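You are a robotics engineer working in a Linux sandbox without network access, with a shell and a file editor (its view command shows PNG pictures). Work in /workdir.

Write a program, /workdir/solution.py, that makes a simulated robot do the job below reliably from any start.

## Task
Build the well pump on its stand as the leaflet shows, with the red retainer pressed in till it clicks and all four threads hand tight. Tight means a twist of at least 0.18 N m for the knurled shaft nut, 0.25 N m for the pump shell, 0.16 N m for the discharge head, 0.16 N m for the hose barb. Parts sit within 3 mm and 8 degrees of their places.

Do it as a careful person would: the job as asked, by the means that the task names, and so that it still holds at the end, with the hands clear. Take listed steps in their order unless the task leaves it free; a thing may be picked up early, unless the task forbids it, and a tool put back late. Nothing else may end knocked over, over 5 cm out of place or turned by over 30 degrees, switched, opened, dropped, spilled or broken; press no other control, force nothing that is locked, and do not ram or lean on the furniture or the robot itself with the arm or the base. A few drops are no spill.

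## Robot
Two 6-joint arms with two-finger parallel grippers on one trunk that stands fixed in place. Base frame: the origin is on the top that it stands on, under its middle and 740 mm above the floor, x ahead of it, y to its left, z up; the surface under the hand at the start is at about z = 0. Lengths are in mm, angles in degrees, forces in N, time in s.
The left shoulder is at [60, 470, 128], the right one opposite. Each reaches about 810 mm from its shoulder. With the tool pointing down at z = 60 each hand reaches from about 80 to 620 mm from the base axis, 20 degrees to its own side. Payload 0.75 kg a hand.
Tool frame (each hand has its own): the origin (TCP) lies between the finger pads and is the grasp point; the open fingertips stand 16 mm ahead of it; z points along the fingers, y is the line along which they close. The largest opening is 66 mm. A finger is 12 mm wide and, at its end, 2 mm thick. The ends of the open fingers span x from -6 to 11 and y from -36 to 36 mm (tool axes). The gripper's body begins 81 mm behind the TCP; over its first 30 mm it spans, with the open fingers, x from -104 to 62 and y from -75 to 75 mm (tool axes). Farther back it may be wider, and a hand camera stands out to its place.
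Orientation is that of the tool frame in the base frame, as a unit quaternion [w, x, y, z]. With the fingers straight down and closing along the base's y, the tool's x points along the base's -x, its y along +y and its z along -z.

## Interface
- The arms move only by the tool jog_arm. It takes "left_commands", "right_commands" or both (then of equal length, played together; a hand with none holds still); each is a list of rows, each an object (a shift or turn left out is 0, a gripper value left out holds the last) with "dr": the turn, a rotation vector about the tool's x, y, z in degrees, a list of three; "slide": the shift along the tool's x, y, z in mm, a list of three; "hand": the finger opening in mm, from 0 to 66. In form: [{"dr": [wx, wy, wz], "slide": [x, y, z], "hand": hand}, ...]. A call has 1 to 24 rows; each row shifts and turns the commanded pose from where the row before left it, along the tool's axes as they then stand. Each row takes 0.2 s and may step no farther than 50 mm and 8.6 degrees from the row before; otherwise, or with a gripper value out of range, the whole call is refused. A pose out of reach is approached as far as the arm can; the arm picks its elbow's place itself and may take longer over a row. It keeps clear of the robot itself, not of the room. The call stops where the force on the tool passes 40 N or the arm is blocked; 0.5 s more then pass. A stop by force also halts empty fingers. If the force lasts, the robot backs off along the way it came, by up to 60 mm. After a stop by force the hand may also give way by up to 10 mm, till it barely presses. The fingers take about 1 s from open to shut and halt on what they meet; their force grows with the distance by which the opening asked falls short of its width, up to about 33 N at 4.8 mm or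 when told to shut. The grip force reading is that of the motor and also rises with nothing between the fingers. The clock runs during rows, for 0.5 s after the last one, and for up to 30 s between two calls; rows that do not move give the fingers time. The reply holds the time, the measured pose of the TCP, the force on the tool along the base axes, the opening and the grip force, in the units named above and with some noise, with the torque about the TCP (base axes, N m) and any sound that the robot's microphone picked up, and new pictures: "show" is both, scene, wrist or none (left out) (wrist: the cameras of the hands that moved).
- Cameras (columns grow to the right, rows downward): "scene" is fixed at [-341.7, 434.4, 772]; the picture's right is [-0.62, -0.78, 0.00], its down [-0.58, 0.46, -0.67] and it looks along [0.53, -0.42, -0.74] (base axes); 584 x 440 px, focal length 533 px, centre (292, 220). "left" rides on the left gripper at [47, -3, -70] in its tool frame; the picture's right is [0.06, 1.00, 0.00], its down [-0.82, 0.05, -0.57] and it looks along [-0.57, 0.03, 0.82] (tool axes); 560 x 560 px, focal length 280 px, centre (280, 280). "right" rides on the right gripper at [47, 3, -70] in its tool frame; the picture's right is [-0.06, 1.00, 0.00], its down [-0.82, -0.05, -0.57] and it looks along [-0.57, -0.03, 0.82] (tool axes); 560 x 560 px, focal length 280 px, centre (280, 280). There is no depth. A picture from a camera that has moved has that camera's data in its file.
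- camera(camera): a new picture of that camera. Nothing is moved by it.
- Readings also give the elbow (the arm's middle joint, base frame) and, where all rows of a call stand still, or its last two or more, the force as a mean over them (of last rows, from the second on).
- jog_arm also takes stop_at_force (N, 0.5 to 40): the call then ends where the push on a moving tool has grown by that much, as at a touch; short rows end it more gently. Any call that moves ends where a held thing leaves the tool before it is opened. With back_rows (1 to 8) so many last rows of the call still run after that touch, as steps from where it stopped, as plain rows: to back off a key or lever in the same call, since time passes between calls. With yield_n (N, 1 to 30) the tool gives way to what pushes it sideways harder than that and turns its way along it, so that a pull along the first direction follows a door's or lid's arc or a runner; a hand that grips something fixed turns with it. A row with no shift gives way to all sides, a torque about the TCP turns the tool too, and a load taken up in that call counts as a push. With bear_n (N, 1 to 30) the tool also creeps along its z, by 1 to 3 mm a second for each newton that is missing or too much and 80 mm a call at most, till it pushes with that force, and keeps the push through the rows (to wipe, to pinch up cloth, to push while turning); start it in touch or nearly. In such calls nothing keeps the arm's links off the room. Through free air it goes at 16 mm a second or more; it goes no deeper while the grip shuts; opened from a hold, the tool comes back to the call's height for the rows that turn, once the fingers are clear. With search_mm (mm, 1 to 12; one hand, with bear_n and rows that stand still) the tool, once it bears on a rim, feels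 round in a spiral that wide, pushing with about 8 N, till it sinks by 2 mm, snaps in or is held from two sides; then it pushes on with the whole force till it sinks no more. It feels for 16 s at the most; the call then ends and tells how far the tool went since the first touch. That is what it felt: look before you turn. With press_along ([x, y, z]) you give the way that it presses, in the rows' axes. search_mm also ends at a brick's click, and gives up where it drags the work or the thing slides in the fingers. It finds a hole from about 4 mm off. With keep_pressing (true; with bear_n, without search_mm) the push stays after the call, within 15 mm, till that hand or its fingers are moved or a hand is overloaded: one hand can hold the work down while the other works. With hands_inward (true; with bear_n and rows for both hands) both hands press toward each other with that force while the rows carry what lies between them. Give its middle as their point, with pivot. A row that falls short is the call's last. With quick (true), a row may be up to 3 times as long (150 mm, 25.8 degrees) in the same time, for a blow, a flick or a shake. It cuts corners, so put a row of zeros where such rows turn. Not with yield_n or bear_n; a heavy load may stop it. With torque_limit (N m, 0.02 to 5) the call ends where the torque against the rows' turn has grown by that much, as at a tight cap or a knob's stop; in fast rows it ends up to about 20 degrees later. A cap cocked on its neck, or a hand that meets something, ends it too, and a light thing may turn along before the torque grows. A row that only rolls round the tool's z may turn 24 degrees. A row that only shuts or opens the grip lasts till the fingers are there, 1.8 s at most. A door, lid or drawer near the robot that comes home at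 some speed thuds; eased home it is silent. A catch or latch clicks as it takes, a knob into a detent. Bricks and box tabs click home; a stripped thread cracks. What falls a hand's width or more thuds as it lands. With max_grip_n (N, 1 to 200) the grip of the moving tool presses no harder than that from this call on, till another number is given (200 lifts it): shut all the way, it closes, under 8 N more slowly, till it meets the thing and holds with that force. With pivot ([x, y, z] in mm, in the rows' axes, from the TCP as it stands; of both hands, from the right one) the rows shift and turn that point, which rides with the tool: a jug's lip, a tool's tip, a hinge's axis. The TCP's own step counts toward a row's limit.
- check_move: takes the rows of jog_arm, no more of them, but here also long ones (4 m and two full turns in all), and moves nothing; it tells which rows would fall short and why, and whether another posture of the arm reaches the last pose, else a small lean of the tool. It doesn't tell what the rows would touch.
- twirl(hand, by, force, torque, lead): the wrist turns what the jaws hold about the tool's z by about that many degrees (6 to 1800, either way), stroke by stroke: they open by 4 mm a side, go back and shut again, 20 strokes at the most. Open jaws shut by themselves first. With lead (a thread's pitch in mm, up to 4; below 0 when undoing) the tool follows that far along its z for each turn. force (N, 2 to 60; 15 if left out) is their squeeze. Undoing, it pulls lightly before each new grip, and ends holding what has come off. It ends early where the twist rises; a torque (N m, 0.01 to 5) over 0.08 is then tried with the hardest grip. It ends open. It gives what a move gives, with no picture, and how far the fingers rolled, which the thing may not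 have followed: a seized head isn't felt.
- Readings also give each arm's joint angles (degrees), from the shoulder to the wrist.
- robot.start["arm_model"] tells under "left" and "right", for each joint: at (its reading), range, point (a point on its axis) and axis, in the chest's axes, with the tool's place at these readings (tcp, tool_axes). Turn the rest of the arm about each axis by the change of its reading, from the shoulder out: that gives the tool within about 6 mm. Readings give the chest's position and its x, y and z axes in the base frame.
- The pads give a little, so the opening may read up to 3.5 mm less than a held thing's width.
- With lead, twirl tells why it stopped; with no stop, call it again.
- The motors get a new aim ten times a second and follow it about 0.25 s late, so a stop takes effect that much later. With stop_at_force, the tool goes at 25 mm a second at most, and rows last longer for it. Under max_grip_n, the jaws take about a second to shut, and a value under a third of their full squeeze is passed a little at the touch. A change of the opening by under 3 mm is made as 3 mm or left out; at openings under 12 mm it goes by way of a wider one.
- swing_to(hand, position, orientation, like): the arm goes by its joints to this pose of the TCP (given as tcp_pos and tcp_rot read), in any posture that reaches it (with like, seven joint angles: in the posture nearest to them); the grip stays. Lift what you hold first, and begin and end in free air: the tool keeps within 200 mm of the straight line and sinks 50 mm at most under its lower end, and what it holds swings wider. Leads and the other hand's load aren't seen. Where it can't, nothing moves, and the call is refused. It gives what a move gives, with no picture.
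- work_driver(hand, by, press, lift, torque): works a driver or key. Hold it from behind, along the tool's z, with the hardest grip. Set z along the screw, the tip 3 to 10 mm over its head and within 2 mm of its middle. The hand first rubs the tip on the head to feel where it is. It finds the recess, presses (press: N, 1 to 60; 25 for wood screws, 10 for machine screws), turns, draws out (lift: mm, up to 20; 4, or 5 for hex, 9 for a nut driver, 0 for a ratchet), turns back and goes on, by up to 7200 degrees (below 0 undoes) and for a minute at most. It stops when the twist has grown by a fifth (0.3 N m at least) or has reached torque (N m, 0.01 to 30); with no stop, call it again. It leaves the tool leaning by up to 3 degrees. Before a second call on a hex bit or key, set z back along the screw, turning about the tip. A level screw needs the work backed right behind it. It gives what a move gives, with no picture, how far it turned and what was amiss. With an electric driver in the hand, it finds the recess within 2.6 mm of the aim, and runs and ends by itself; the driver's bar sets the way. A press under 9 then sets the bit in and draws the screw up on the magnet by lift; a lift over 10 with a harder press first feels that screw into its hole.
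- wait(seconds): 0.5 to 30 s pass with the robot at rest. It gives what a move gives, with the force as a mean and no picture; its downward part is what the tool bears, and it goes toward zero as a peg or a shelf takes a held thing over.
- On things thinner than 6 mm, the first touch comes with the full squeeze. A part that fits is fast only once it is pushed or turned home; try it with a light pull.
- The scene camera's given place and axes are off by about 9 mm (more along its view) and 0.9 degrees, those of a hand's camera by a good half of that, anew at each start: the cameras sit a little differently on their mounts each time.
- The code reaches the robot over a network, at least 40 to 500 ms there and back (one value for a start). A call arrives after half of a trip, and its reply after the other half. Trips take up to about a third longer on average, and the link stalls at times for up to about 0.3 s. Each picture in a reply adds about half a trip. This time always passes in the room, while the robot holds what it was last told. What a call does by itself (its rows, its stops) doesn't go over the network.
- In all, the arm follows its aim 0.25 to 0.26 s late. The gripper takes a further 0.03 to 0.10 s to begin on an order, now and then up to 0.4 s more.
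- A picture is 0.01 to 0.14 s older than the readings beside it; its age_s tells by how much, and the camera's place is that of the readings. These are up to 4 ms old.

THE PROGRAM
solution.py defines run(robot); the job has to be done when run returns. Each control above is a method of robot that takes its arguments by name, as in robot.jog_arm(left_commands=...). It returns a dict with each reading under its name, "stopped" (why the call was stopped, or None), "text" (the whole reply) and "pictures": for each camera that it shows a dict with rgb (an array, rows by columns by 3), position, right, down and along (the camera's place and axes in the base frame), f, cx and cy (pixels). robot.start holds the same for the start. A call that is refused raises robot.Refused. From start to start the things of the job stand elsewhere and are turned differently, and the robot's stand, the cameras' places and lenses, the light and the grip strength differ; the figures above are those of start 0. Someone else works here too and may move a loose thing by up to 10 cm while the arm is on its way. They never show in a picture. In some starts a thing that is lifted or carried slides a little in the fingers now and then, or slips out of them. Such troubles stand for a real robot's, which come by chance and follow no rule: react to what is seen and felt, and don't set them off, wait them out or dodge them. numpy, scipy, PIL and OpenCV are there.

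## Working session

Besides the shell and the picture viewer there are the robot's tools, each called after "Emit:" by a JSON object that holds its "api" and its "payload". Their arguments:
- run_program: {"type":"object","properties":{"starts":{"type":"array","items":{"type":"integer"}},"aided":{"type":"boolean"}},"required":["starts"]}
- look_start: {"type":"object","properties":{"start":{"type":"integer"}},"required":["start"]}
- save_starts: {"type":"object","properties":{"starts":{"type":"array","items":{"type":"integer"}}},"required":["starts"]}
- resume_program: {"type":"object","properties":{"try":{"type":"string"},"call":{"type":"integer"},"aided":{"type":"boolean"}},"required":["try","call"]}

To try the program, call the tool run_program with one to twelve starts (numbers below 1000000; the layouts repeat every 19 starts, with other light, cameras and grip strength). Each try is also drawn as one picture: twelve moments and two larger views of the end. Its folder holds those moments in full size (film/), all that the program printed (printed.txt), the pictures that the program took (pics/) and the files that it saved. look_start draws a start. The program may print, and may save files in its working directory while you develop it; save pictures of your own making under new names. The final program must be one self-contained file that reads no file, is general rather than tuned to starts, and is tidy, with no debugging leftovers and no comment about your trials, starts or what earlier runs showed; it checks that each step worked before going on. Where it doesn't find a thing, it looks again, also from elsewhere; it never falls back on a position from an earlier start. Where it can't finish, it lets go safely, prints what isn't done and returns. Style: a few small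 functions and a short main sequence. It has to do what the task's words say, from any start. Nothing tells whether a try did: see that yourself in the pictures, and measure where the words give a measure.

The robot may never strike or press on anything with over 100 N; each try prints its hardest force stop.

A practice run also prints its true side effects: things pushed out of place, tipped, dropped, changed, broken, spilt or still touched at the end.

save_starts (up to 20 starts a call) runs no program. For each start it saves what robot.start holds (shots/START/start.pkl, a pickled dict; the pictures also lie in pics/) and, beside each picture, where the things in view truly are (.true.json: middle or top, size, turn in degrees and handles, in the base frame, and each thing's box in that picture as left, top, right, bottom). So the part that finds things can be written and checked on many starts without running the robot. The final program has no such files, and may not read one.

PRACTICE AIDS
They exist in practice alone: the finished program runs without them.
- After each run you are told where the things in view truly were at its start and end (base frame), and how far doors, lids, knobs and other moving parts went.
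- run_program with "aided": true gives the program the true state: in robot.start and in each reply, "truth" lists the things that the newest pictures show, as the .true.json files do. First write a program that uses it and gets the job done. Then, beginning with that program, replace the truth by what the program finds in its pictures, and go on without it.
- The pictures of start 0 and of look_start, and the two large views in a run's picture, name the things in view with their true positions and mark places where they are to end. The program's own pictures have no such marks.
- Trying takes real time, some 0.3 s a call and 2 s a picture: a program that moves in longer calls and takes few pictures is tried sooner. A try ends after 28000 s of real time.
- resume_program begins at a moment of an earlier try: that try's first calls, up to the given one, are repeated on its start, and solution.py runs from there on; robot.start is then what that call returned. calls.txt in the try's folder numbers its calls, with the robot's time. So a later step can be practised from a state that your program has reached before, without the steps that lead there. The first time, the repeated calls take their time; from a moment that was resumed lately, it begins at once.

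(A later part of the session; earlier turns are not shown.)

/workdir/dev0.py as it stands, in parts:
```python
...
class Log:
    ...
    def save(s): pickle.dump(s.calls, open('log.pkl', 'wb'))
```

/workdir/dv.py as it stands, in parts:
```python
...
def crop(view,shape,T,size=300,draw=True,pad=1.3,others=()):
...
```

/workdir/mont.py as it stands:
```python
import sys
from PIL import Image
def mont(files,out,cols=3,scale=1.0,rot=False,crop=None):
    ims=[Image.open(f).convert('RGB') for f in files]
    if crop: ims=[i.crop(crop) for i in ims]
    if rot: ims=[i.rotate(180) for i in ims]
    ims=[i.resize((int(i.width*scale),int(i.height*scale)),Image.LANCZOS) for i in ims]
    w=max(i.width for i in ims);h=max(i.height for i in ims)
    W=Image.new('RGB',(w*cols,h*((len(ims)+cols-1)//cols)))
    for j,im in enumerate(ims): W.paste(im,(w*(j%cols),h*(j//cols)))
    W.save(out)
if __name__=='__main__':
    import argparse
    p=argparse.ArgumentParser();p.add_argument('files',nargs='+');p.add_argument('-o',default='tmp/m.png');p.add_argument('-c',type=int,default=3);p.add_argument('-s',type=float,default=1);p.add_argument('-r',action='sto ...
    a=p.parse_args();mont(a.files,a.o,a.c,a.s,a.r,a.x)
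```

Emit:
{"api": "run_program", "payload": {"starts": [80,82,85,87,88,94], "aided": false}}

```text
start 80: the program ran to its end; ended at 1649 s after 969 calls; force stops 1, the hardest at 42 N; side effects: none; picture: runs/049_start80/film.png
truly, at the start (base frame, mm): pump stand middle [210.0, -36.0, 93.0], turned 19.0 degrees; impeller middle [97.0, 297.0, 18.0], turned -90.0 degrees; diffuser middle [267.0, 358.0, 16.0], turned -178.0 degrees; impeller middle [97.0, 215.0, 18.0], turned -90.0 degrees; diffuser middle [247.0, 215.0, 19.0], turned -90.0 degrees; impeller middle [57.0, 145.0, 18.0], turned -14.0 degrees; diffuser middle [247.0, 133.0, 19.0], turned -90.0 degrees; impeller middle [23.0, 297.0, 18.0], turned -90.0 degrees; diffuser middle [164.0, 323.0, 19.0], turned -135.0 degrees; impeller middle [23.0, 215.0, 18.0], turned -90.0 degrees; diffuser middle [173.0, 215.0, 19.0], turned -90.0 degrees; inlet screen middle [2.0, -173.0, 21.0], turned 156.0 degrees; bearing sleeve middle [169.0, 167.0, 14.0], turned 9.0 degrees; valve poppet middle [160.0, -334.0, 21.0], turned 115.0 degrees; knurled shaft nut middle [-1.0, 81.0, 11.0], turned 165.0 degrees; pump shell middle [225.0, -270.0, 86.0], turned -90.0 degrees
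truly, at the end (base frame, mm): pump stand middle [209.0, -36.0, 93.0], turned 18.0 degrees; diffuser middle [209.0, -36.0, 108.0], turned -107.0 degrees; impeller middle [209.0, -36.0, 150.0], turned 79.0 degrees; diffuser middle [209.0, -36.0, 148.0], turned 84.0 degrees; diffuser middle [209.0, -36.0, 128.0], turned 129.0 degrees; inlet screen middle [209.0, -35.0, 31.0], turned 113.0 degrees; bearing sleeve middle [209.0, -36.0, 166.0], turned -4.0 degrees; valve poppet middle [208.0, -35.0, 225.0], turned 123.0 degrees; knurled shaft nut middle [209.0, -36.0, 178.0], turned 22.0 degrees; pump shell middle [209.0, -36.0, 122.0], turned -78.0 degrees; discharge head middle [209.0, -36.0, 211.0], turned -99.0 degrees; hose barb middle [209.0, -36.0, 249.0], turned 123.0 degrees; casing board middle [135.0, -225.0, 7.0], turned -90.0 degrees; stage board middle [135.0, 215.0, 4.0], turned -90.0 degrees; well pump leaflet middle [429.0, -101.0, 133.0], turned -84.0 degrees
Trying again: the diffuser is not where it was
Trying again: the shaft nut cannot be gripped as it has to be
The shaft nut took a twist of 0.22 N m.
The shaft nut took a twist of 0.46 N m.
The pump shell took a twist of 0.58 N m.
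The discharge head took a twist of 0.71 N m.
The hose barb took a twist of 0.35 N m.
The pump is built.

start 82: the program ran to its end; ended at 1556 s after 821 calls; force stops 0; side effects: none; picture: runs/049_start82/film.png
truly, at the start (base frame, mm): pump stand middle [200.0, -13.0, 93.0], turned -83.0 degrees; impeller middle [97.0, 297.0, 18.0], turned -90.0 degrees; diffuser middle [232.0, 326.0, 19.0], turned 70.0 degrees; impeller middle [97.0, 215.0, 18.0], turned -90.0 degrees; diffuser middle [247.0, 215.0, 19.0], turned -90.0 degrees; impeller middle [85.0, 126.0, 18.0], turned -179.0 degrees; diffuser middle [247.0, 133.0, 19.0], turned -90.0 degrees; impeller middle [37.0, 326.0, 18.0], turned 163.0 degrees; diffuser middle [155.0, 298.0, 19.0], turned -90.0 degrees; impeller middle [23.0, 215.0, 18.0], turned -90.0 degrees; diffuser middle [173.0, 215.0, 19.0], turned -90.0 degrees; inlet screen middle [1.0, -155.0, 19.0], turned -160.0 degrees; bearing sleeve middle [187.0, 144.0, 14.0], turned -20.0 degrees; valve poppet middle [135.0, -180.0, 29.0], turned -90.0 degrees; knurled shaft nut middle [23.0, 133.0, 14.0], turned -90.0 degrees; pump shell middle [201.0, -329.0, 34.0], turned -166.0 degrees
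truly, at the end (base frame, mm): pump stand middle [198.0, -11.0, 93.0], turned -92.0 degrees; diffuser middle [197.0, -11.0, 128.0], turned 166.0 degrees; diffuser middle [198.0, -11.0, 88.0], turned -10.0 degrees; diffuser middle [198.0, -12.0, 68.0], turned 99.0 degrees; diffuser middle [197.0, -11.0, 148.0], turned 106.0 degrees; diffuser middle [197.0, -11.0, 108.0], turned 131.0 degrees; inlet screen middle [198.0, -11.0, 31.0], turned 180.0 degrees; knurled shaft nut middle [198.0, -11.0, 178.0], turned -139.0 degrees; pump shell middle [198.0, -11.0, 122.0], turned -120.0 degrees; discharge head middle [198.0, -11.0, 211.0], turned -87.0 degrees; hose barb middle [198.0, -11.0, 249.0], turned -79.0 degrees; stage board middle [135.0, 215.0, 4.0], turned -90.0 degrees; casing board middle [134.0, -225.0, 7.0], turned -90.0 degrees; well pump leaflet middle [450.0, -51.0, 133.0], turned -95.0 degrees
The shaft nut took a twist of 0.42 N m.
Trying again: the right arm was held up
The pump shell took a twist of 0.90 N m.
The discharge head took a twist of 0.58 N m.
The hose barb took a twist of 0.40 N m.
The pump is built.

start 85: the program ran to its end; ended at 1465 s after 811 calls; force stops 0; side effects: none; picture: runs/049_start85/film.png
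truly, at the start (base frame, mm): pump stand middle [176.0, -2.0, 93.0], turned -93.0 degrees; impeller middle [97.0, 297.0, 18.0], turned -90.0 degrees; diffuser middle [291.0, 316.0, 18.0], turned 146.0 degrees; impeller middle [97.0, 215.0, 18.0], turned -90.0 degrees; diffuser middle [247.0, 215.0, 19.0], turned -90.0 degrees; impeller middle [97.0, 133.0, 18.0], turned -90.0 degrees; diffuser middle [235.0, 132.0, 19.0], turned 139.0 degrees; impeller middle [23.0, 297.0, 18.0], turned -90.0 degrees; diffuser middle [173.0, 297.0, 19.0], turned -90.0 degrees; impeller middle [23.0, 215.0, 18.0], turned -90.0 degrees; diffuser middle [173.0, 215.0, 19.0], turned -90.0 degrees; inlet screen middle [75.0, -151.0, 21.0], turned -106.0 degrees; bearing sleeve middle [173.0, 133.0, 14.0], turned -90.0 degrees; valve poppet middle [216.0, -348.0, 21.0], turned 51.0 degrees; knurled shaft nut middle [-12.0, 148.0, 14.0], turned -6.0 degrees; pump shell middle [225.0, -270.0, 86.0], turned -90.0 degrees
truly, at the end (base frame, mm): pump stand middle [176.0, -2.0, 93.0], turned -94.0 degrees; diffuser middle [176.0, -2.0, 128.0], turned 63.0 degrees; diffuser middle [176.0, -2.0, 108.0], turned 153.0 degrees; diffuser middle [176.0, -2.0, 68.0], turned -25.0 degrees; diffuser middle [176.0, -2.0, 148.0], turned 117.0 degrees; diffuser middle [176.0, -2.0, 88.0], turned -180.0 degrees; inlet screen middle [176.0, -3.0, 31.0], turned 53.0 degrees; knurled shaft nut middle [176.0, -2.0, 178.0], turned -179.0 degrees; pump shell middle [176.0, -2.0, 122.0], turned -71.0 degrees; discharge head middle [176.0, -2.0, 211.0], turned -140.0 degrees; hose barb middle [176.0, -2.0, 249.0], turned 110.0 degrees; casing board middle [135.0, -225.0, 7.0], turned -90.0 degrees; stage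 board middle [135.0, 215.0, 4.0], turned -90.0 degrees; well pump leaflet middle [436.0, -56.0, 133.0], turned -90.0 degrees
Trying again: the inlet screen slipped out of the fingers
The shaft nut took a twist of 0.46 N m.
The pump shell took a twist of 0.65 N m.
The discharge head took a twist of 0.37 N m.
The hose barb took a twist of 0.52 N m.
The pump is built.

start 87: the program ran to its end; ended at 1511 s after 797 calls; force stops 0; side effects: none; picture: runs/049_start87/film.png
truly, at the start (base frame, mm): pump stand middle [197.0, -15.0, 93.0], turned -123.0 degrees; impeller middle [102.0, 337.0, 18.0], turned -96.0 degrees; diffuser middle [267.0, 348.0, 17.0], turned -57.0 degrees; impeller middle [97.0, 215.0, 18.0], turned -90.0 degrees; diffuser middle [247.0, 215.0, 19.0], turned -90.0 degrees; impeller middle [114.0, 151.0, 18.0], turned -5.0 degrees; diffuser middle [247.0, 133.0, 19.0], turned -90.0 degrees; impeller middle [23.0, 297.0, 18.0], turned -90.0 degrees; diffuser middle [173.0, 297.0, 19.0], turned -90.0 degrees; impeller middle [23.0, 215.0, 18.0], turned -90.0 degrees; diffuser middle [173.0, 215.0, 19.0], turned -90.0 degrees; inlet screen middle [-19.0, -171.0, 18.0], turned 102.0 degrees; bearing sleeve middle [198.0, 154.0, 14.0], turned 168.0 degrees; valve poppet middle [135.0, -180.0, 29.0], turned -90.0 degrees; knurled shaft nut middle [3.0, 160.0, 14.0], turned 168.0 degrees; pump shell middle [225.0, -293.0, 36.0], turned 152.0 degrees
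truly, at the end (base frame, mm): pump stand middle [197.0, -15.0, 93.0], turned -123.0 degrees; diffuser middle [197.0, -15.0, 68.0], turned 97.0 degrees; diffuser middle [197.0, -14.0, 108.0], turned 17.0 degrees; diffuser middle [197.0, -15.0, 88.0], turned -163.0 degrees; diffuser middle [197.0, -15.0, 148.0], turned 115.0 degrees; diffuser middle [197.0, -14.0, 128.0], turned -102.0 degrees; inlet screen middle [197.0, -15.0, 31.0], turned 81.0 degrees; knurled shaft nut middle [197.0, -15.0, 178.0], turned 98.0 degrees; pump shell middle [197.0, -15.0, 122.0], turned 157.0 degrees; discharge head middle [197.0, -15.0, 211.0], turned 31.0 degrees; hose barb middle [197.0, -15.0, 249.0], turned -103.0 degrees; casing board middle [134.0, -225.0, 7.0], turned -90.0 degrees; stage board middle [135.0, 215.0, 4.0], turned -90.0 degrees; well pump leaflet middle [445.0, 42.0, 133.0], turned -95.0 degrees
The shaft nut took a twist of 0.42 N m.
Trying again: no pump shell is to be seen
The pump shell took a twist of 0.66 N m.
The discharge head took a twist of 0.43 N m.
The hose barb took a twist of 0.53 N m.
The pump is built.

start 88: the program ran to its end; ended at 2383 s after 1037 calls; force stops 0; side effects: none; picture: runs/049_start88/film.png
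truly, at the start (base frame, mm): pump stand middle [184.0, -22.0, 93.0], turned 97.0 degrees; impeller middle [97.0, 297.0, 18.0], turned -90.0 degrees; diffuser middle [297.0, 297.0, 17.0], turned 143.0 degrees; impeller middle [97.0, 215.0, 18.0], turned -90.0 degrees; diffuser middle [247.0, 215.0, 19.0], turned -90.0 degrees; impeller middle [117.0, 85.0, 17.0], turned -37.0 degrees; diffuser middle [264.0, 116.0, 19.0], turned 23.0 degrees; impeller middle [30.0, 312.0, 18.0], turned -57.0 degrees; diffuser middle [173.0, 297.0, 19.0], turned -90.0 degrees; impeller middle [23.0, 215.0, 18.0], turned -90.0 degrees; diffuser middle [173.0, 215.0, 19.0], turned -90.0 degrees; inlet screen middle [32.0, -200.0, 21.0], turned 20.0 degrees; bearing sleeve middle [196.0, 162.0, 14.0], turned 129.0 degrees; valve poppet middle [138.0, -344.0, 21.0], turned -56.0 degrees; knurled shaft nut middle [38.0, 123.0, 14.0], turned 64.0 degrees; pump shell middle [206.0, -283.0, 36.0], turned 140.0 degrees
truly, at the end (base frame, mm): pump stand middle [184.0, -22.0, 93.0], turned 96.0 degrees; diffuser middle [184.0, -21.0, 128.0], turned 67.0 degrees; diffuser middle [184.0, -22.0, 108.0], turned 144.0 degrees; diffuser middle [184.0, -22.0, 68.0], turned -118.0 degrees; impeller middle [184.0, -22.0, 150.0], turned 96.0 degrees; diffuser middle [184.0, -21.0, 148.0], turned -55.0 degrees; diffuser middle [184.0, -22.0, 88.0], turned -178.0 degrees; inlet screen middle [184.0, -22.0, 31.0], turned 145.0 degrees; bearing sleeve middle [185.0, -22.0, 166.0], turned 103.0 degrees; knurled shaft nut middle [184.0, -22.0, 178.0], turned 46.0 degrees; pump shell middle [184.0, -22.0, 122.0], turned -160.0 degrees; discharge head middle [184.0, -22.0, 211.0], turned -82.0 degrees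; valve retainer middle [184.0, -22.0, 233.0], turned -173.0 degrees; hose barb middle [184.0, -22.0, 249.0], turned 171.0 degrees; casing board middle [135.0, -225.0, 7.0], turned -90.0 degrees; stage board middle [135.0, 215.0, 4.0], turned -90.0 degrees
Trying again: the impeller sits badly in the fingers
Trying again: the impeller is not home
Trying again: the diffuser slipped out of the fingers
Trying again: the diffuser is not home
Trying again: the shaft nut has not stayed where it was put
The shaft nut took a twist of 0.47 N m.
The pump shell took a twist of 0.54 N m.
Trying again: the discharge head slipped out of the fingers
The discharge head took a twist of 0.37 N m.
The hose barb took a twist of 0.67 N m.
The pump is built.

start 94: the program ran to its end; ended at 1743 s after 1014 calls; force stops 1, the hardest at 42 N; side effects: none; picture: runs/049_start94/film.png
truly, at the start (base frame, mm): pump stand middle [138.0, -25.0, 93.0], turned 65.0 degrees; impeller middle [47.0, 297.0, 18.0], turned -90.0 degrees; diffuser middle [224.0, 293.0, 19.0], turned -164.0 degrees; impeller middle [47.0, 215.0, 18.0], turned -90.0 degrees; diffuser middle [197.0, 215.0, 19.0], turned -90.0 degrees; impeller middle [65.0, 97.0, 18.0], turned 106.0 degrees; diffuser middle [197.0, 133.0, 19.0], turned -90.0 degrees; impeller middle [-27.0, 297.0, 18.0], turned -90.0 degrees; diffuser middle [124.0, 326.0, 19.0], turned -127.0 degrees; impeller middle [-27.0, 215.0, 18.0], turned -90.0 degrees; diffuser middle [123.0, 215.0, 19.0], turned -90.0 degrees; inlet screen middle [-5.0, -180.0, 21.0], turned -90.0 degrees; bearing sleeve middle [87.0, 152.0, 14.0], turned 105.0 degrees; valve poppet middle [85.0, -180.0, 29.0], turned -90.0 degrees;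 knurled shaft nut middle [-27.0, 133.0, 14.0], turned -90.0 degrees; pump shell middle [166.0, -279.0, 36.0], turned 136.0 degrees
truly, at the end (base frame, mm): pump stand middle [138.0, -25.0, 93.0], turned 64.0 degrees; diffuser middle [138.0, -25.0, 128.0], turned 170.0 degrees; diffuser middle [138.0, -25.0, 108.0], turned 124.0 degrees; diffuser middle [138.0, -25.0, 148.0], turned -3.0 degrees; inlet screen middle [137.0, -25.0, 31.0], turned 55.0 degrees; bearing sleeve middle [138.0, -24.0, 166.0], turned 101.0 degrees; valve poppet middle [138.0, -25.0, 225.0], turned -70.0 degrees; knurled shaft nut middle [138.0, -25.0, 178.0], turned -15.0 degrees; pump shell middle [138.0, -25.0, 122.0], turned -25.0 degrees; discharge head middle [138.0, -25.0, 211.0], turned -82.0 degrees; valve retainer middle [138.0, -25.0, 233.0], turned -167.0 degrees; hose barb middle [138.0, -25.0, 249.0], turned -76.0 degrees; casing board middle [85.0, -225.0, 7.0], turned -90.0 degrees; stage board middle [85.0, 215.0, 4.0], turned -90.0 degrees; well pump leaflet middle [388.0, -96.0, 133.0], turned -92.0 degrees
The shaft nut took a twist of 0.45 N m.
The pump shell took a twist of 0.33 N m.
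The pump shell took a twist of 0.62 N m.
The discharge head took a twist of 0.87 N m.
Trying again: the valve poppet slipped out of the fingers
The hose barb took a twist of 0.36 N m.
The pump is built.
```

```bash
cd /workdir; cmp solution.py bak/final_049.py && echo same; ls runs/049_start80 runs/049_start80/film
```

```text
same
runs/049_start80:
calls.txt
film
film.png
pics
printed.txt
solution.py

runs/049_start80/film:
00_0s.png
01_60s.png
02_108s.png
03_175s.png
04_273s.png
05_377s.png
06_583s.png
07_764s.png
08_941s.png
09_1159s.png
10_1356s.png
11_1649s.png
```

View /workdir/runs/049_start88/film.png

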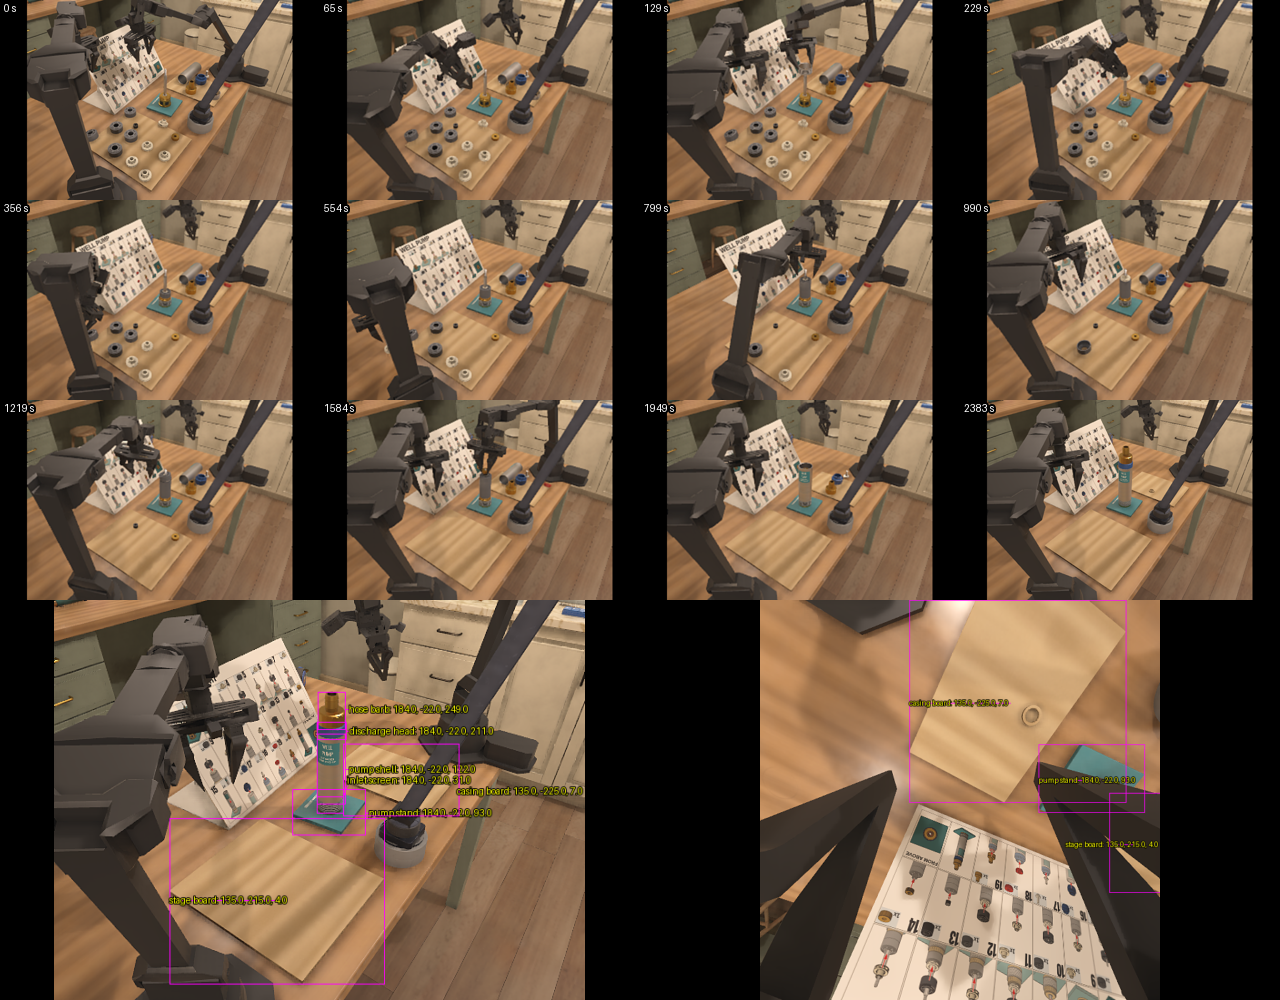

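```bash
cd /workdir; head -3 runs/049_start82/calls.txt | cut -c1-250; for s in 80 82 85 87 88 94; do echo == $s; grep -ciE "snap|click" runs/049_start$s/calls.txt; grep -iE "stop|snap|pop|thud|crack" runs/049_start$s/calls.txt | grep -v torque | cut -c1-200 | head; done; ./py mont.py -c 3 -s 0.85 runs/049_start{80,82,85,87,88,94}/film/11_*.png -o tmp/m.png
```

```text
1 3.2 s jog_arm
2 5.6 s jog_arm
3 7.7 s jog_arm
== 80
0
== 82
0
== 85
0
== 87
0
== 88
0
== 94
0
```

View /workdir/tmp/m.png

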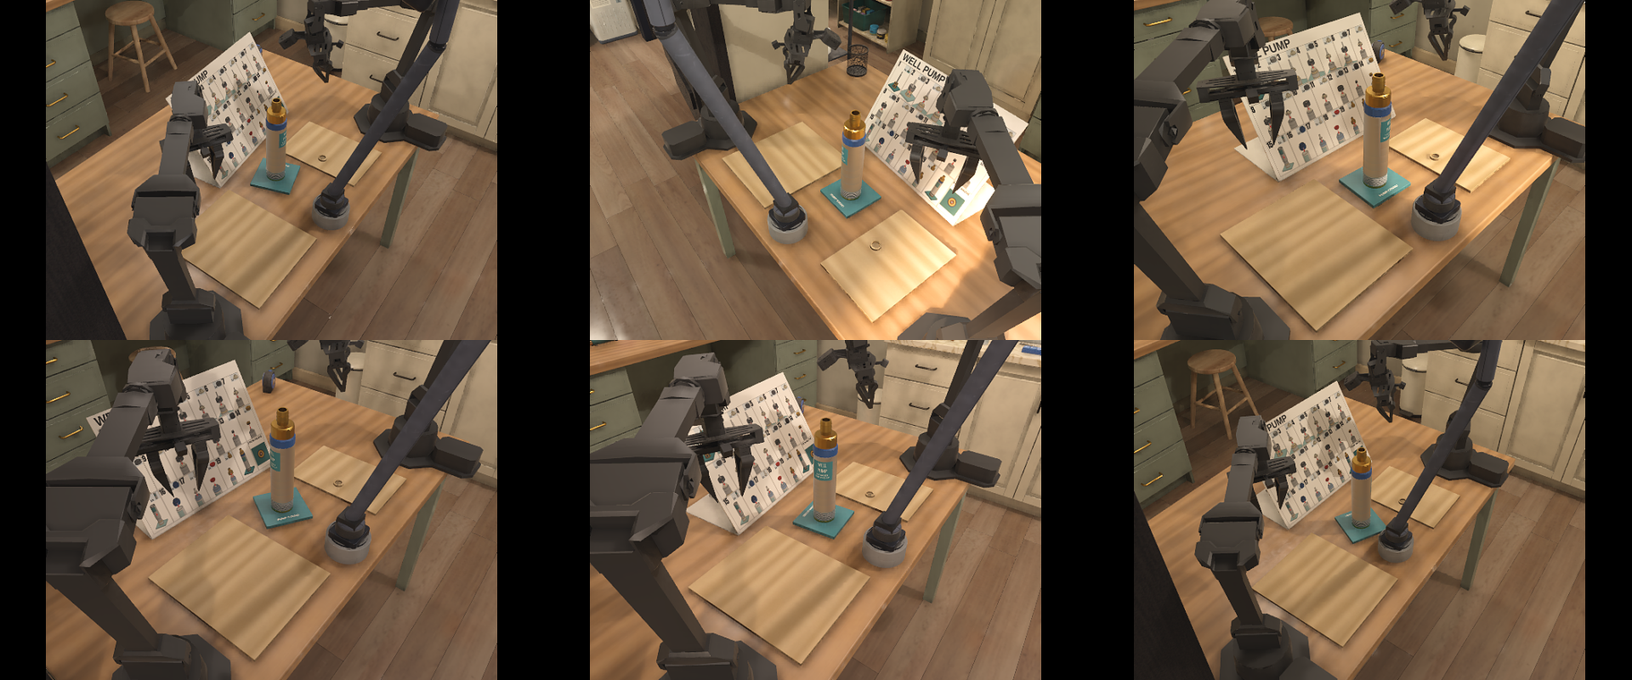

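```bash
cd /workdir; cat > ret.py <<'E'
"""ret.py RUNS...: the last hand pictures that show the red retainer on the pump"""
import sys,glob,numpy as np
from PIL import Image
tiles=[]
for run in sys.argv[1:]:
    fs=sorted(glob.glob(run+'/pics/*_*.png'),key=lambda f:int(f.split('/')[-1].split('_')[0]))
    fs=[f for f in fs if 'scene' not in f][-30:];best=None
    for f in fs:
        a=np.asarray(Image.open(f).convert('RGB')).astype(float);red=(a[...,0]>1.9*a[...,1])&(a[...,0]>1.9*a[...,2])&(a[...,0]>80)&(a[...,1]<1.25*a[...,2]+8)
        if red[120:330,180:380].sum()>1200: best=f,np.argwhere(red[120:330,180:380]).mean(0)+(120,180)
    f,(y,x)=best;print(f);tiles.append(Image.open(f).crop((int(x)-90,int(y)-90,int(x)+90,int(y)+90)).rotate(180).resize((300,300),Image.LANCZOS))
W=Image.new('RGB',(300*min(6,len(tiles)),300*((len(tiles)+5)//6)))
for i,t in enumerate(tiles): W.paste(t,(300*(i%6),300*(i//6)))
W.save('tmp/m.png')
E
./py ret.py runs/049_start{80,82,85,87,88,94}; ls runs/049_start82/pics | grep png | tr '\n' ' ' | tail -c 1100
```

```text
runs/049_start80/pics/952_right.png
runs/049_start82/pics/802_right.png
runs/049_start85/pics/802_right.png
runs/049_start87/pics/777_right.png
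runs/049_start88/pics/1018_right.png
runs/049_start94/pics/998_right.png
t.png 387_left.png 392_left.png 410_left.png 412_left.png 413_left.png 420_left.png 432_left.png 442_left.png 444_left.png 445_left.png 450_left.png 462_left.png 464_right.png 513_right.png 539_right.png 543_right.png 544_right.png 547_right.png 548_right.png 549_right.png 550_right.png 551_right.png 552_right.png 554_right.png 555_right.png 556_right.png 557_right.png 558_right.png 559_right.png 560_right.png 564_right.png 565_right.png 568_right.png 572_right.png 581_right.png 583_right.png 584_right.png 585_right.png 586_right.png 587_right.png 588_right.png 589_right.png 590_right.png 591_right.png 592_right.png 593_right.png 594_right.png 597_right.png 598_right.png 601_right.png 614_right.png 631_right.png 645_right.png 646_right.png 680_right.png 693_right.png 695_right.png 696_right.png 701_right.png 711_right.png 712_right.png 741_right.png 757_right.png 759_right.png 760_right.png 767_right.png 768_right.png 783_right.png 787_right.png 788_right.png 793_right.png 802_right.png 813_right.png 814_right.png 819_right.png 829_right.png 830_right.png 864_right.png 881_right.png 
```

View /workdir/tmp/m.png

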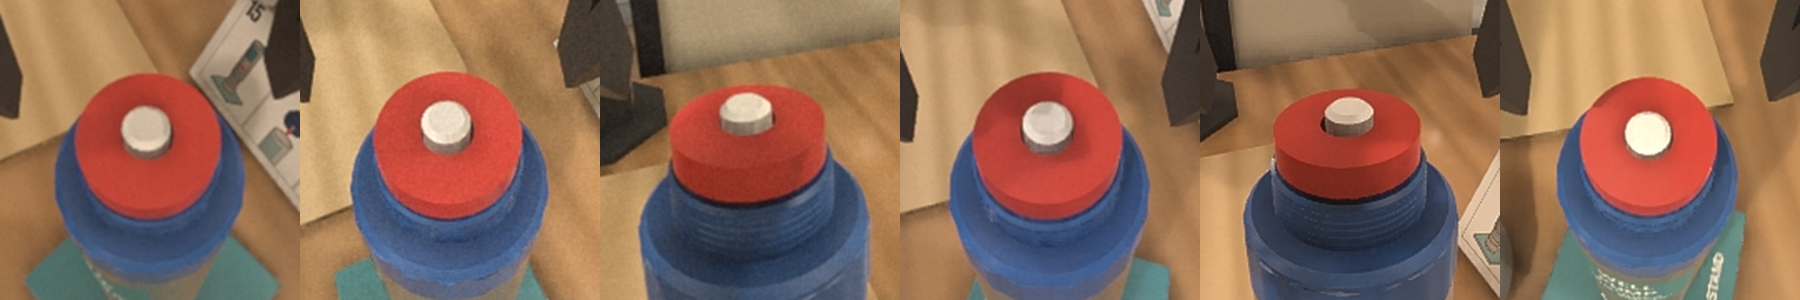

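```bash
cd /workdir; P=runs/049_start82/pics; ./py mont.py -r -c 4 -s 0.66 $P/{543,544,547,548,549,560,564,565,568,572,581,583}_right.png -o tmp/m.png; ls runs/049_start82/film; sed -n 488,545p runs/049_start82/calls.txt | tr '\n' ';' | sed 's/ jog_arm//g'
```

```text
00_0s.png
01_48s.png
02_116s.png
03_164s.png
04_260s.png
05_367s.png
06_565s.png
07_774s.png
08_955s.png
09_1116s.png
10_1378s.png
11_1556s.png
488 924.4 s;489 926.3 s check_move;490 926.5 s check_move;491 932.1 s;492 933.5 s;493 935.3 s;494 936.8 s;495 937.8 s;496 939.6 s;497 943.8 s;498 945.7 s;499 948.2 s;500 952.1 s;501 954.9 s;502 957.4 s;503 960.1 s;504 962.8 s;505 967.1 s;506 970.1 s;507 973.8 s;508 977.9 s;509 982.4 s check_move;510 982.5 s check_move;511 988.4 s;512 991.8 s;513 994.0 s;514 995.6 s;515 997.0 s;516 997.1 s camera;517 997.5 s check_move;518 997.6 s check_move;519 1003.6 s;520 1006.4 s;521 1008.0 s;522 1009.6 s;523 1011.2 s;524 1012.8 s;525 1014.2 s;526 1015.6 s;527 1016.9 s;528 1018.7 s;529 1024.6 s;530 1026.8 s;531 1028.9 s;532 1032.5 s;533 1035.6 s;534 1038.5 s;535 1041.2 s;536 1043.1 s;537 1046.2 s;538 1050.6 s;539 1053.3 s;540 1056.2 s;541 1059.9 s;542 1064.3 s check_move;543 1069.1 s;544 1071.3 s;545 1073.3 s;
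```

View /workdir/tmp/m.png

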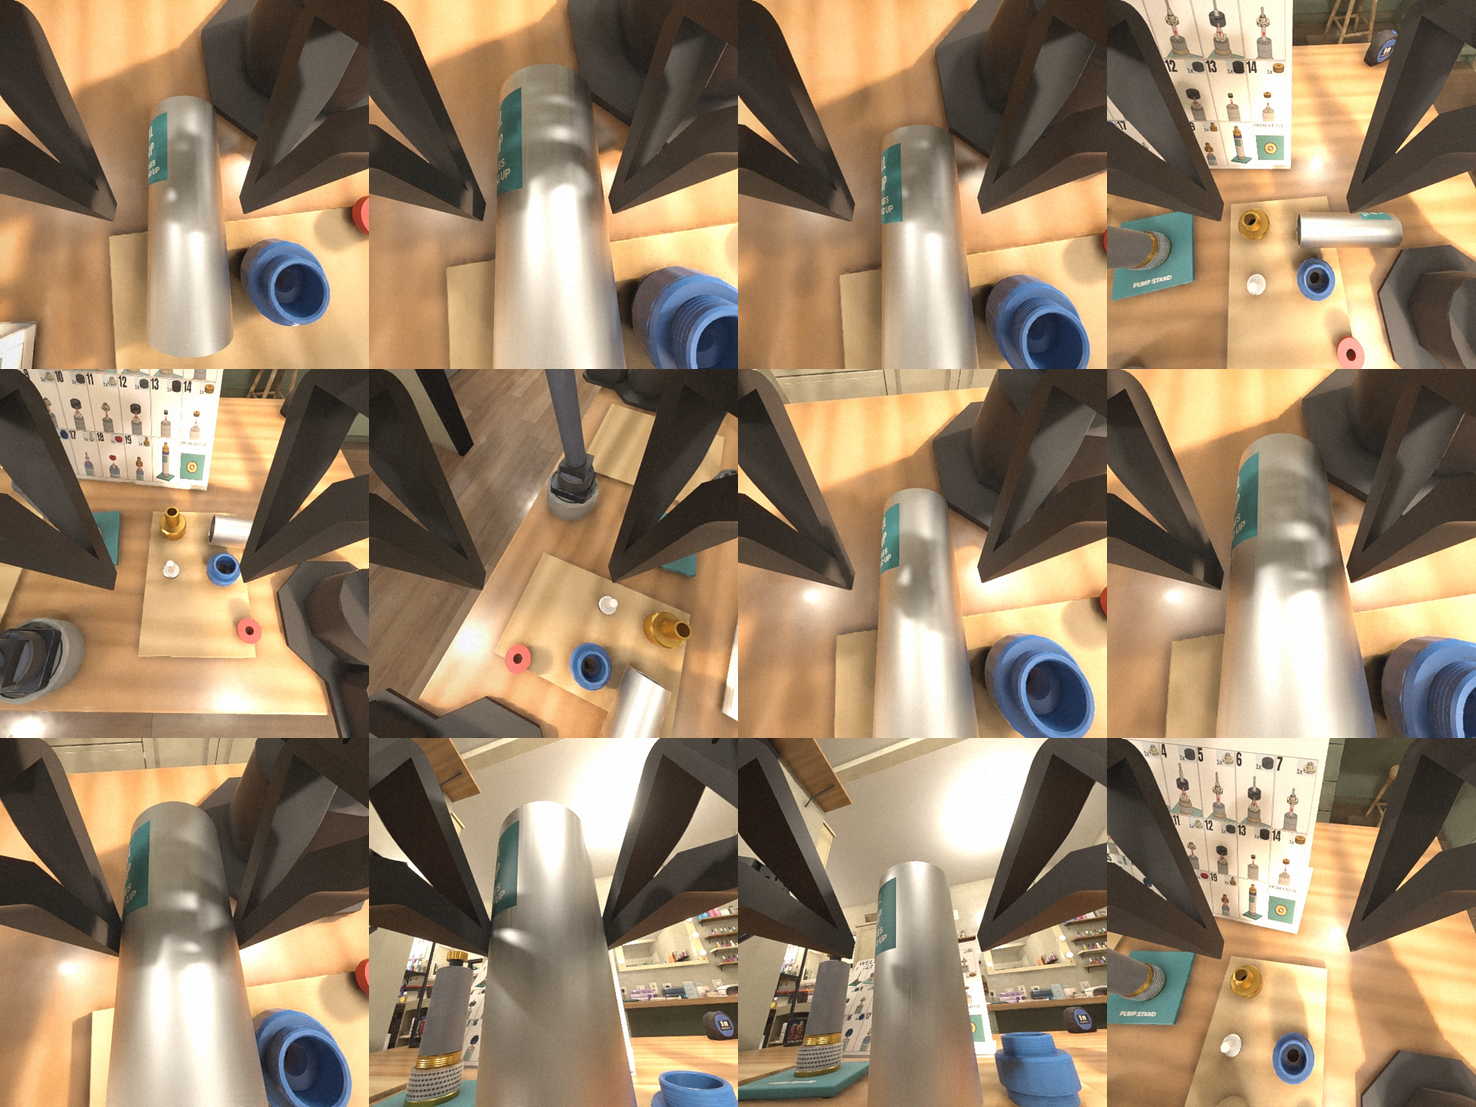

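Emit:
{"api": "run_program", "payload": {"starts": [95,96,97,98,100,102], "aided": false}}

```text
start 95: the program ran to its end; ended at 1919 s after 908 calls; force stops 0; side effects: none; picture: runs/050_start95/film.png
truly, at the start (base frame, mm): pump stand middle [195.0, -36.0, 93.0], turned -82.0 degrees; impeller middle [95.0, 284.0, 18.0], turned 66.0 degrees; diffuser middle [243.0, 352.0, 17.0], turned 162.0 degrees; impeller middle [97.0, 215.0, 18.0], turned -90.0 degrees; diffuser middle [247.0, 215.0, 19.0], turned -90.0 degrees; impeller middle [114.0, 119.0, 18.0], turned 12.0 degrees; diffuser middle [247.0, 133.0, 19.0], turned -90.0 degrees; impeller middle [29.0, 321.0, 18.0], turned -173.0 degrees; diffuser middle [173.0, 297.0, 19.0], turned -90.0 degrees; impeller middle [23.0, 215.0, 18.0], turned -90.0 degrees; diffuser middle [173.0, 215.0, 19.0], turned -90.0 degrees; inlet screen middle [61.0, -181.0, 21.0], turned -61.0 degrees; bearing sleeve middle [173.0, 160.0, 14.0], turned 19.0 degrees; valve poppet middle [129.0, -181.0, 29.0], turned -89.0 degrees; knurled shaft nut middle [-12.0, 127.0, 14.0], turned 169.0 degrees; pump shell middle [220.0, -269.0, 86.0], turned -89.0 degrees
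truly, at the end (base frame, mm): pump stand middle [193.0, -35.0, 93.0], turned -84.0 degrees; inlet screen middle [194.0, -34.0, 31.0], turned 98.0 degrees; valve poppet middle [193.0, -34.0, 225.0], turned -140.0 degrees; pump shell middle [193.0, -35.0, 122.0], turned -73.0 degrees; discharge head middle [193.0, -35.0, 211.0], turned -93.0 degrees; valve retainer middle [193.0, -35.0, 233.0], turned 96.0 degrees; hose barb middle [193.0, -35.0, 249.0], turned -72.0 degrees; stage board middle [135.0, 215.0, 4.0], turned -90.0 degrees; casing board middle [129.0, -226.0, 7.0], turned -89.0 degrees; well pump leaflet middle [453.0, -58.0, 133.0], turned -76.0 degrees
The shaft nut took a twist of 0.44 N m.
The pump shell took a twist of 0.69 N m.
Trying again: the discharge head is not home
Trying again: the discharge head is not home
Trying again: the discharge head is not home
Trying again: the discharge head is not home
The discharge head took a twist of 0.54 N m.
The hose barb took a twist of 0.68 N m.
The pump is built.

start 96: the program ran to its end; ended at 1968 s after 1030 calls; force stops 1, the hardest at 40 N; side effects: none; picture: runs/050_start96/film.png
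truly, at the start (base frame, mm): pump stand middle [156.0, -13.0, 93.0], turned 154.0 degrees; impeller middle [111.0, 324.0, 18.0], turned 97.0 degrees; diffuser middle [238.0, 358.0, 16.0], turned 87.0 degrees; impeller middle [102.0, 207.0, 18.0], turned -50.0 degrees; diffuser middle [247.0, 215.0, 19.0], turned -90.0 degrees; impeller middle [97.0, 133.0, 18.0], turned -90.0 degrees; diffuser middle [247.0, 133.0, 19.0], turned -90.0 degrees; impeller middle [23.0, 297.0, 18.0], turned -90.0 degrees; diffuser middle [173.0, 297.0, 19.0], turned -90.0 degrees; impeller middle [23.0, 215.0, 18.0], turned -90.0 degrees; diffuser middle [173.0, 215.0, 19.0], turned -90.0 degrees; inlet screen middle [44.0, -171.0, 21.0], turned -92.0 degrees; bearing sleeve middle [141.0, 117.0, 14.0], turned 11.0 degrees; valve poppet middle [134.0, -173.0, 29.0], turned -92.0 degrees; knurled shaft nut middle [-2.0, 164.0, 14.0], turned -159.0 degrees; pump shell middle [199.0, -348.0, 28.0], turned 2.0 degrees
truly, at the end (base frame, mm): pump stand middle [156.0, -13.0, 93.0], turned 154.0 degrees; diffuser middle [157.0, -14.0, 148.0], turned 92.0 degrees; diffuser middle [156.0, -14.0, 108.0], turned 134.0 degrees; diffuser middle [157.0, -14.0, 68.0], turned 75.0 degrees; diffuser middle [156.0, -14.0, 128.0], turned 32.0 degrees; diffuser middle [157.0, -14.0, 88.0], turned 155.0 degrees; inlet screen middle [156.0, -13.0, 31.0], turned 52.0 degrees; valve poppet middle [156.0, -13.0, 225.0], turned -91.0 degrees; knurled shaft nut middle [156.0, -13.0, 178.0], turned 5.0 degrees; pump shell middle [156.0, -13.0, 122.0], turned -62.0 degrees; discharge head middle [156.0, -13.0, 211.0], turned -89.0 degrees; hose barb middle [156.0, -13.0, 249.0], turned -63.0 degrees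; casing board middle [133.0, -219.0, 7.0], turned -91.0 degrees; stage board middle [135.0, 215.0, 4.0], turned -90.0 degrees; well pump leaflet middle [451.0, -77.0, 133.0], turned -81.0 degrees
Trying again: the diffuser is not where it was
Trying again: the impeller slipped out of the fingers
Trying again: the impeller is not home
Trying again: the impeller cannot be gripped as it has to be
The shaft nut took a twist of 0.39 N m.
The pump shell took a twist of 0.72 N m.
The discharge head took a twist of 0.38 N m.
Trying again: the valve poppet has turned in the fingers
The hose barb took a twist of 0.37 N m.
The pump is built.

start 97: the program ran to its end; ended at 1937 s after 838 calls; force stops 7, the hardest at 43 N; side effects: none; picture: runs/050_start97/film.png
truly, at the start (base frame, mm): pump stand middle [186.0, -30.0, 93.0], turned -158.0 degrees; impeller middle [87.0, 317.0, 18.0], turned 131.0 degrees; diffuser middle [271.0, 321.0, 19.0], turned -152.0 degrees; impeller middle [96.0, 216.0, 18.0], turned -91.0 degrees; diffuser middle [246.0, 214.0, 19.0], turned -91.0 degrees; impeller middle [95.0, 134.0, 18.0], turned -91.0 degrees; diffuser middle [237.0, 110.0, 19.0], turned 146.0 degrees; impeller middle [22.0, 325.0, 18.0], turned -89.0 degrees; diffuser middle [163.0, 308.0, 19.0], turned -2.0 degrees; impeller middle [22.0, 216.0, 18.0], turned -91.0 degrees; diffuser middle [183.0, 236.0, 19.0], turned 178.0 degrees; inlet screen middle [-20.0, -186.0, 18.0], turned -105.0 degrees; bearing sleeve middle [148.0, 148.0, 14.0], turned 105.0 degrees; valve poppet middle [165.0, -190.0, 29.0], turned 139.0 degrees; knurled shaft nut middle [43.0, 126.0, 14.0], turned 37.0 degrees; pump shell middle [225.0, -270.0, 86.0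], turned -90.0 degrees
truly, at the end (base frame, mm): pump stand middle [186.0, -31.0, 93.0], turned -158.0 degrees; impeller middle [187.0, -31.0, 130.0], turned -99.0 degrees; diffuser middle [186.0, -31.0, 108.0], turned 51.0 degrees; diffuser middle [302.0, 178.0, 15.0], turned 17.0 degrees; diffuser middle [186.0, -31.0, 68.0], turned -12.0 degrees; impeller middle [186.0, -31.0, 150.0], turned -99.0 degrees; diffuser middle [163.0, 308.0, 19.0], turned -2.0 degrees; diffuser middle [186.0, -31.0, 88.0], turned 70.0 degrees; inlet screen middle [186.0, -31.0, 31.0], turned -116.0 degrees; bearing sleeve middle [148.0, 148.0, 14.0], turned 105.0 degrees; valve poppet middle [165.0, -190.0, 29.0], turned 139.0 degrees; knurled shaft nut middle [43.0, 126.0, 14.0], turned 37.0 degrees; pump shell middle [225.0, -270.0, 86.0], turned -90.0 degrees; discharge head middle [138.0, -325.0, 27.0], turned 1.0 degrees; valve retainer middle [63.0, -305.0, 15.0], turned 9.0 degrees; hose barb middle [225.0, -180.0, 37.0], turned -90.0 degrees
Trying again: the impeller is not home
Trying again: the diffuser slipped out of the fingers
Trying again: the impeller is not home
Trying again: the impeller does not go on
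Trying again: the impeller does not go on
Trying again: the impeller is not home
Trying again: the impeller is not home
Trying again: the impeller is not home
Trying again: the impeller is not home
Trying again: the impeller is not home
Trying again: the impeller is not home
Stopped, as the impeller could not be fitted. Not done: impeller, diffuser, impeller, diffuser, bearing sleeve, shaft nut, pump shell, discharge head, valve poppet, retainer, hose barb.

start 98: the program ran to its end; ended at 1710 s after 817 calls; force stops 0; side effects: none; picture: runs/050_start98/film.png
truly, at the start (base frame, mm): pump stand middle [208.0, -32.0, 93.0], turned 163.0 degrees; impeller middle [113.0, 314.0, 18.0], turned 172.0 degrees; diffuser middle [180.0, 367.0, 11.0], turned 1.0 degrees; impeller middle [97.0, 215.0, 18.0], turned -90.0 degrees; diffuser middle [247.0, 215.0, 19.0], turned -90.0 degrees; impeller middle [77.0, 148.0, 18.0], turned 117.0 degrees; diffuser middle [258.0, 131.0, 19.0], turned 145.0 degrees; impeller middle [27.0, 327.0, 18.0], turned -78.0 degrees; diffuser middle [173.0, 297.0, 19.0], turned -90.0 degrees; impeller middle [40.0, 210.0, 18.0], turned 85.0 degrees; diffuser middle [173.0, 215.0, 19.0], turned -90.0 degrees; inlet screen middle [6.0, -148.0, 19.0], turned -39.0 degrees; bearing sleeve middle [148.0, 144.0, 14.0], turned -65.0 degrees; valve poppet middle [135.0, -180.0, 29.0], turned -90.0 degrees; knurled shaft nut middle [23.0, 133.0, 14.0], turned -90.0 degrees; pump shell middle [225.0, -270.0, 86.0], turned -90.0 degrees
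truly, at the end (base frame, mm): pump stand middle [208.0, -32.0, 93.0], turned 163.0 degrees; diffuser middle [208.0, -32.0, 148.0], turned -163.0 degrees; diffuser middle [208.0, -32.0, 88.0], turned -4.0 degrees; diffuser middle [208.0, -33.0, 68.0], turned -28.0 degrees; impeller middle [208.0, -32.0, 150.0], turned 166.0 degrees; diffuser middle [208.0, -32.0, 128.0], turned 117.0 degrees; diffuser middle [208.0, -32.0, 108.0], turned 136.0 degrees; inlet screen middle [208.0, -33.0, 31.0], turned -35.0 degrees; bearing sleeve middle [207.0, -32.0, 166.0], turned -61.0 degrees; valve poppet middle [208.0, -32.0, 225.0], turned -119.0 degrees; knurled shaft nut middle [208.0, -32.0, 178.0], turned -168.0 degrees; pump shell middle [208.0, -32.0, 122.0], turned -73.0 degrees; discharge head middle [208.0, -32.0, 211.0], turned 95.0 degrees; hose barb middle [208.0, -32.0, 249.0], turned 27.0 degrees; casing board middle [135.0, -226.0, 7.0], turned -90.0 degrees; stage board middle [135.0, 215.0, 4.0], turned -90.0 degrees
Trying again: the shaft nut slipped out of the fingers
Trying again: the shaft nut is not where it was
The shaft nut took a twist of 0.48 N m.
The pump shell took a twist of 0.65 N m.
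The discharge head took a twist of 0.37 N m.
Trying again: the hose barb is not home
The hose barb took a twist of 0.49 N m.
The pump is built.

start 100: the program ran to its end; ended at 1484 s after 793 calls; force stops 1, the hardest at 42 N; side effects: none; picture: runs/050_start100/film.png
truly, at the start (base frame, mm): pump stand middle [154.0, -28.0, 93.0], turned -69.0 degrees; impeller middle [105.0, 270.0, 18.0], turned -133.0 degrees; diffuser middle [247.0, 297.0, 19.0], turned -90.0 degrees; impeller middle [92.0, 201.0, 18.0], turned -61.0 degrees; diffuser middle [247.0, 215.0, 19.0], turned -90.0 degrees; impeller middle [97.0, 133.0, 18.0], turned -90.0 degrees; diffuser middle [360.0, 230.0, 11.0], turned 115.0 degrees; impeller middle [40.0, 285.0, 18.0], turned 1.0 degrees; diffuser middle [173.0, 297.0, 19.0], turned -90.0 degrees; impeller middle [23.0, 215.0, 18.0], turned -90.0 degrees; diffuser middle [173.0, 215.0, 19.0], turned -90.0 degrees; inlet screen middle [-16.0, -159.0, 18.0], turned -180.0 degrees; bearing sleeve middle [211.0, 149.0, 14.0], turned -51.0 degrees; valve poppet middle [135.0, -180.0, 29.0], turned -90.0 degrees; knurled shaft nut middle [-14.0, 151.0, 14.0], turned 101.0 degrees; pump shell middle [225.0, -270.0, 86.0], turned -90.0 degrees
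truly, at the end (base frame, mm): pump stand middle [160.0, -32.0, 93.0], turned -75.0 degrees; diffuser middle [160.0, -32.0, 68.0], turned -77.0 degrees; diffuser middle [160.0, -32.0, 108.0], turned -9.0 degrees; diffuser middle [160.0, -32.0, 88.0], turned 177.0 degrees; impeller middle [160.0, -32.0, 150.0], turned -136.0 degrees; diffuser middle [161.0, -33.0, 148.0], turned 102.0 degrees; diffuser middle [160.0, -32.0, 128.0], turned -101.0 degrees; inlet screen middle [160.0, -32.0, 31.0], turned 155.0 degrees; valve poppet middle [160.0, -31.0, 225.0], turned -71.0 degrees; knurled shaft nut middle [160.0, -32.0, 178.0], turned 53.0 degrees; pump shell middle [160.0, -32.0, 122.0], turned -86.0 degrees; discharge head middle [160.0, -32.0, 211.0], turned -127.0 degrees; hose barb middle [160.0, -32.0, 249.0], turned -76.0 degrees; casing board middle [136.0, -226.0, 7.0], turned -90.0 degrees; stage board middle [135.0, 215.0, 4.0], turned -90.0 degrees; well pump leaflet middle [452.0, -78.0, 133.0], turned -80.0 degrees
Trying again: the impeller is not home
The shaft nut took a twist of 0.43 N m.
The pump shell took a twist of 0.60 N m.
The discharge head took a twist of 0.54 N m.
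The hose barb took a twist of 0.57 N m.
The pump is built.

start 102: the program ran to its end; ended at 1882 s after 970 calls; force stops 1, the hardest at 44 N; side effects: none; picture: runs/050_start102/film.png
truly, at the start (base frame, mm): pump stand middle [144.0, -29.0, 93.0], turned 159.0 degrees; impeller middle [86.0, 272.0, 18.0], turned 169.0 degrees; diffuser middle [293.0, 350.0, 15.0], turned 59.0 degrees; diffuser middle [247.0, 215.0, 19.0], turned -90.0 degrees; impeller middle [113.0, 109.0, 18.0], turned 17.0 degrees; diffuser middle [263.0, 151.0, 19.0], turned 83.0 degrees; impeller middle [23.0, 297.0, 18.0], turned -90.0 degrees; diffuser middle [173.0, 297.0, 19.0], turned -90.0 degrees; impeller middle [23.0, 215.0, 18.0], turned -90.0 degrees; diffuser middle [181.0, 211.0, 19.0], turned -11.0 degrees; inlet screen middle [-26.0, -198.0, 17.0], turned -69.0 degrees; bearing sleeve middle [164.0, 118.0, 14.0], turned -69.0 degrees; valve poppet middle [148.0, -204.0, 29.0], turned 139.0 degrees; knurled shaft nut middle [23.0, 133.0, 14.0], turned -90.0 degrees; pump shell middle [225.0, -270.0, 86.0], turned -90.0 degrees; discharge head middle [148.0, -273.0, 29.0], turned -159.0 degrees
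truly, at the end (base frame, mm): pump stand middle [144.0, -30.0, 93.0], turned 159.0 degrees; diffuser middle [144.0, -30.0, 68.0], turned -152.0 degrees; diffuser middle [143.0, -29.0, 128.0], turned -123.0 degrees; diffuser middle [143.0, -30.0, 108.0], turned 88.0 degrees; impeller middle [144.0, -30.0, 150.0], turned 39.0 degrees; diffuser middle [143.0, -30.0, 148.0], turned 110.0 degrees; diffuser middle [144.0, -30.0, 88.0], turned -123.0 degrees; inlet screen middle [144.0, -30.0, 31.0], turned -72.0 degrees; valve poppet middle [143.0, -30.0, 225.0], turned 135.0 degrees; knurled shaft nut middle [144.0, -30.0, 178.0], turned -131.0 degrees; pump shell middle [144.0, -30.0, 122.0], turned -69.0 degrees; discharge head middle [144.0, -30.0, 211.0], turned 179.0 degrees; hose barb middle [144.0, -30.0, 249.0], turned -69.0 degrees; stage board middle [135.0, 215.0, 4.0], turned -90.0 degrees; casing board middle [135.0, -225.0, 7.0], turned -90.0 degrees; well pump leaflet middle [468.0, -85.0, 133.0], turned -102.0 degrees
Trying again: the impeller is not where it was
Trying again: the impeller is not home
Trying again: the impeller cannot be gripped as it has to be
Trying again: the impeller is not where it was
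Trying again: the impeller cannot be gripped as it has to be
Trying again: the impeller cannot be gripped as it has to be
The shaft nut took a twist of 0.44 N m.
The pump shell took a twist of 0.70 N m.
The discharge head took a twist of 0.39 N m.
The hose barb took a twist of 0.51 N m.
The pump is built.
```

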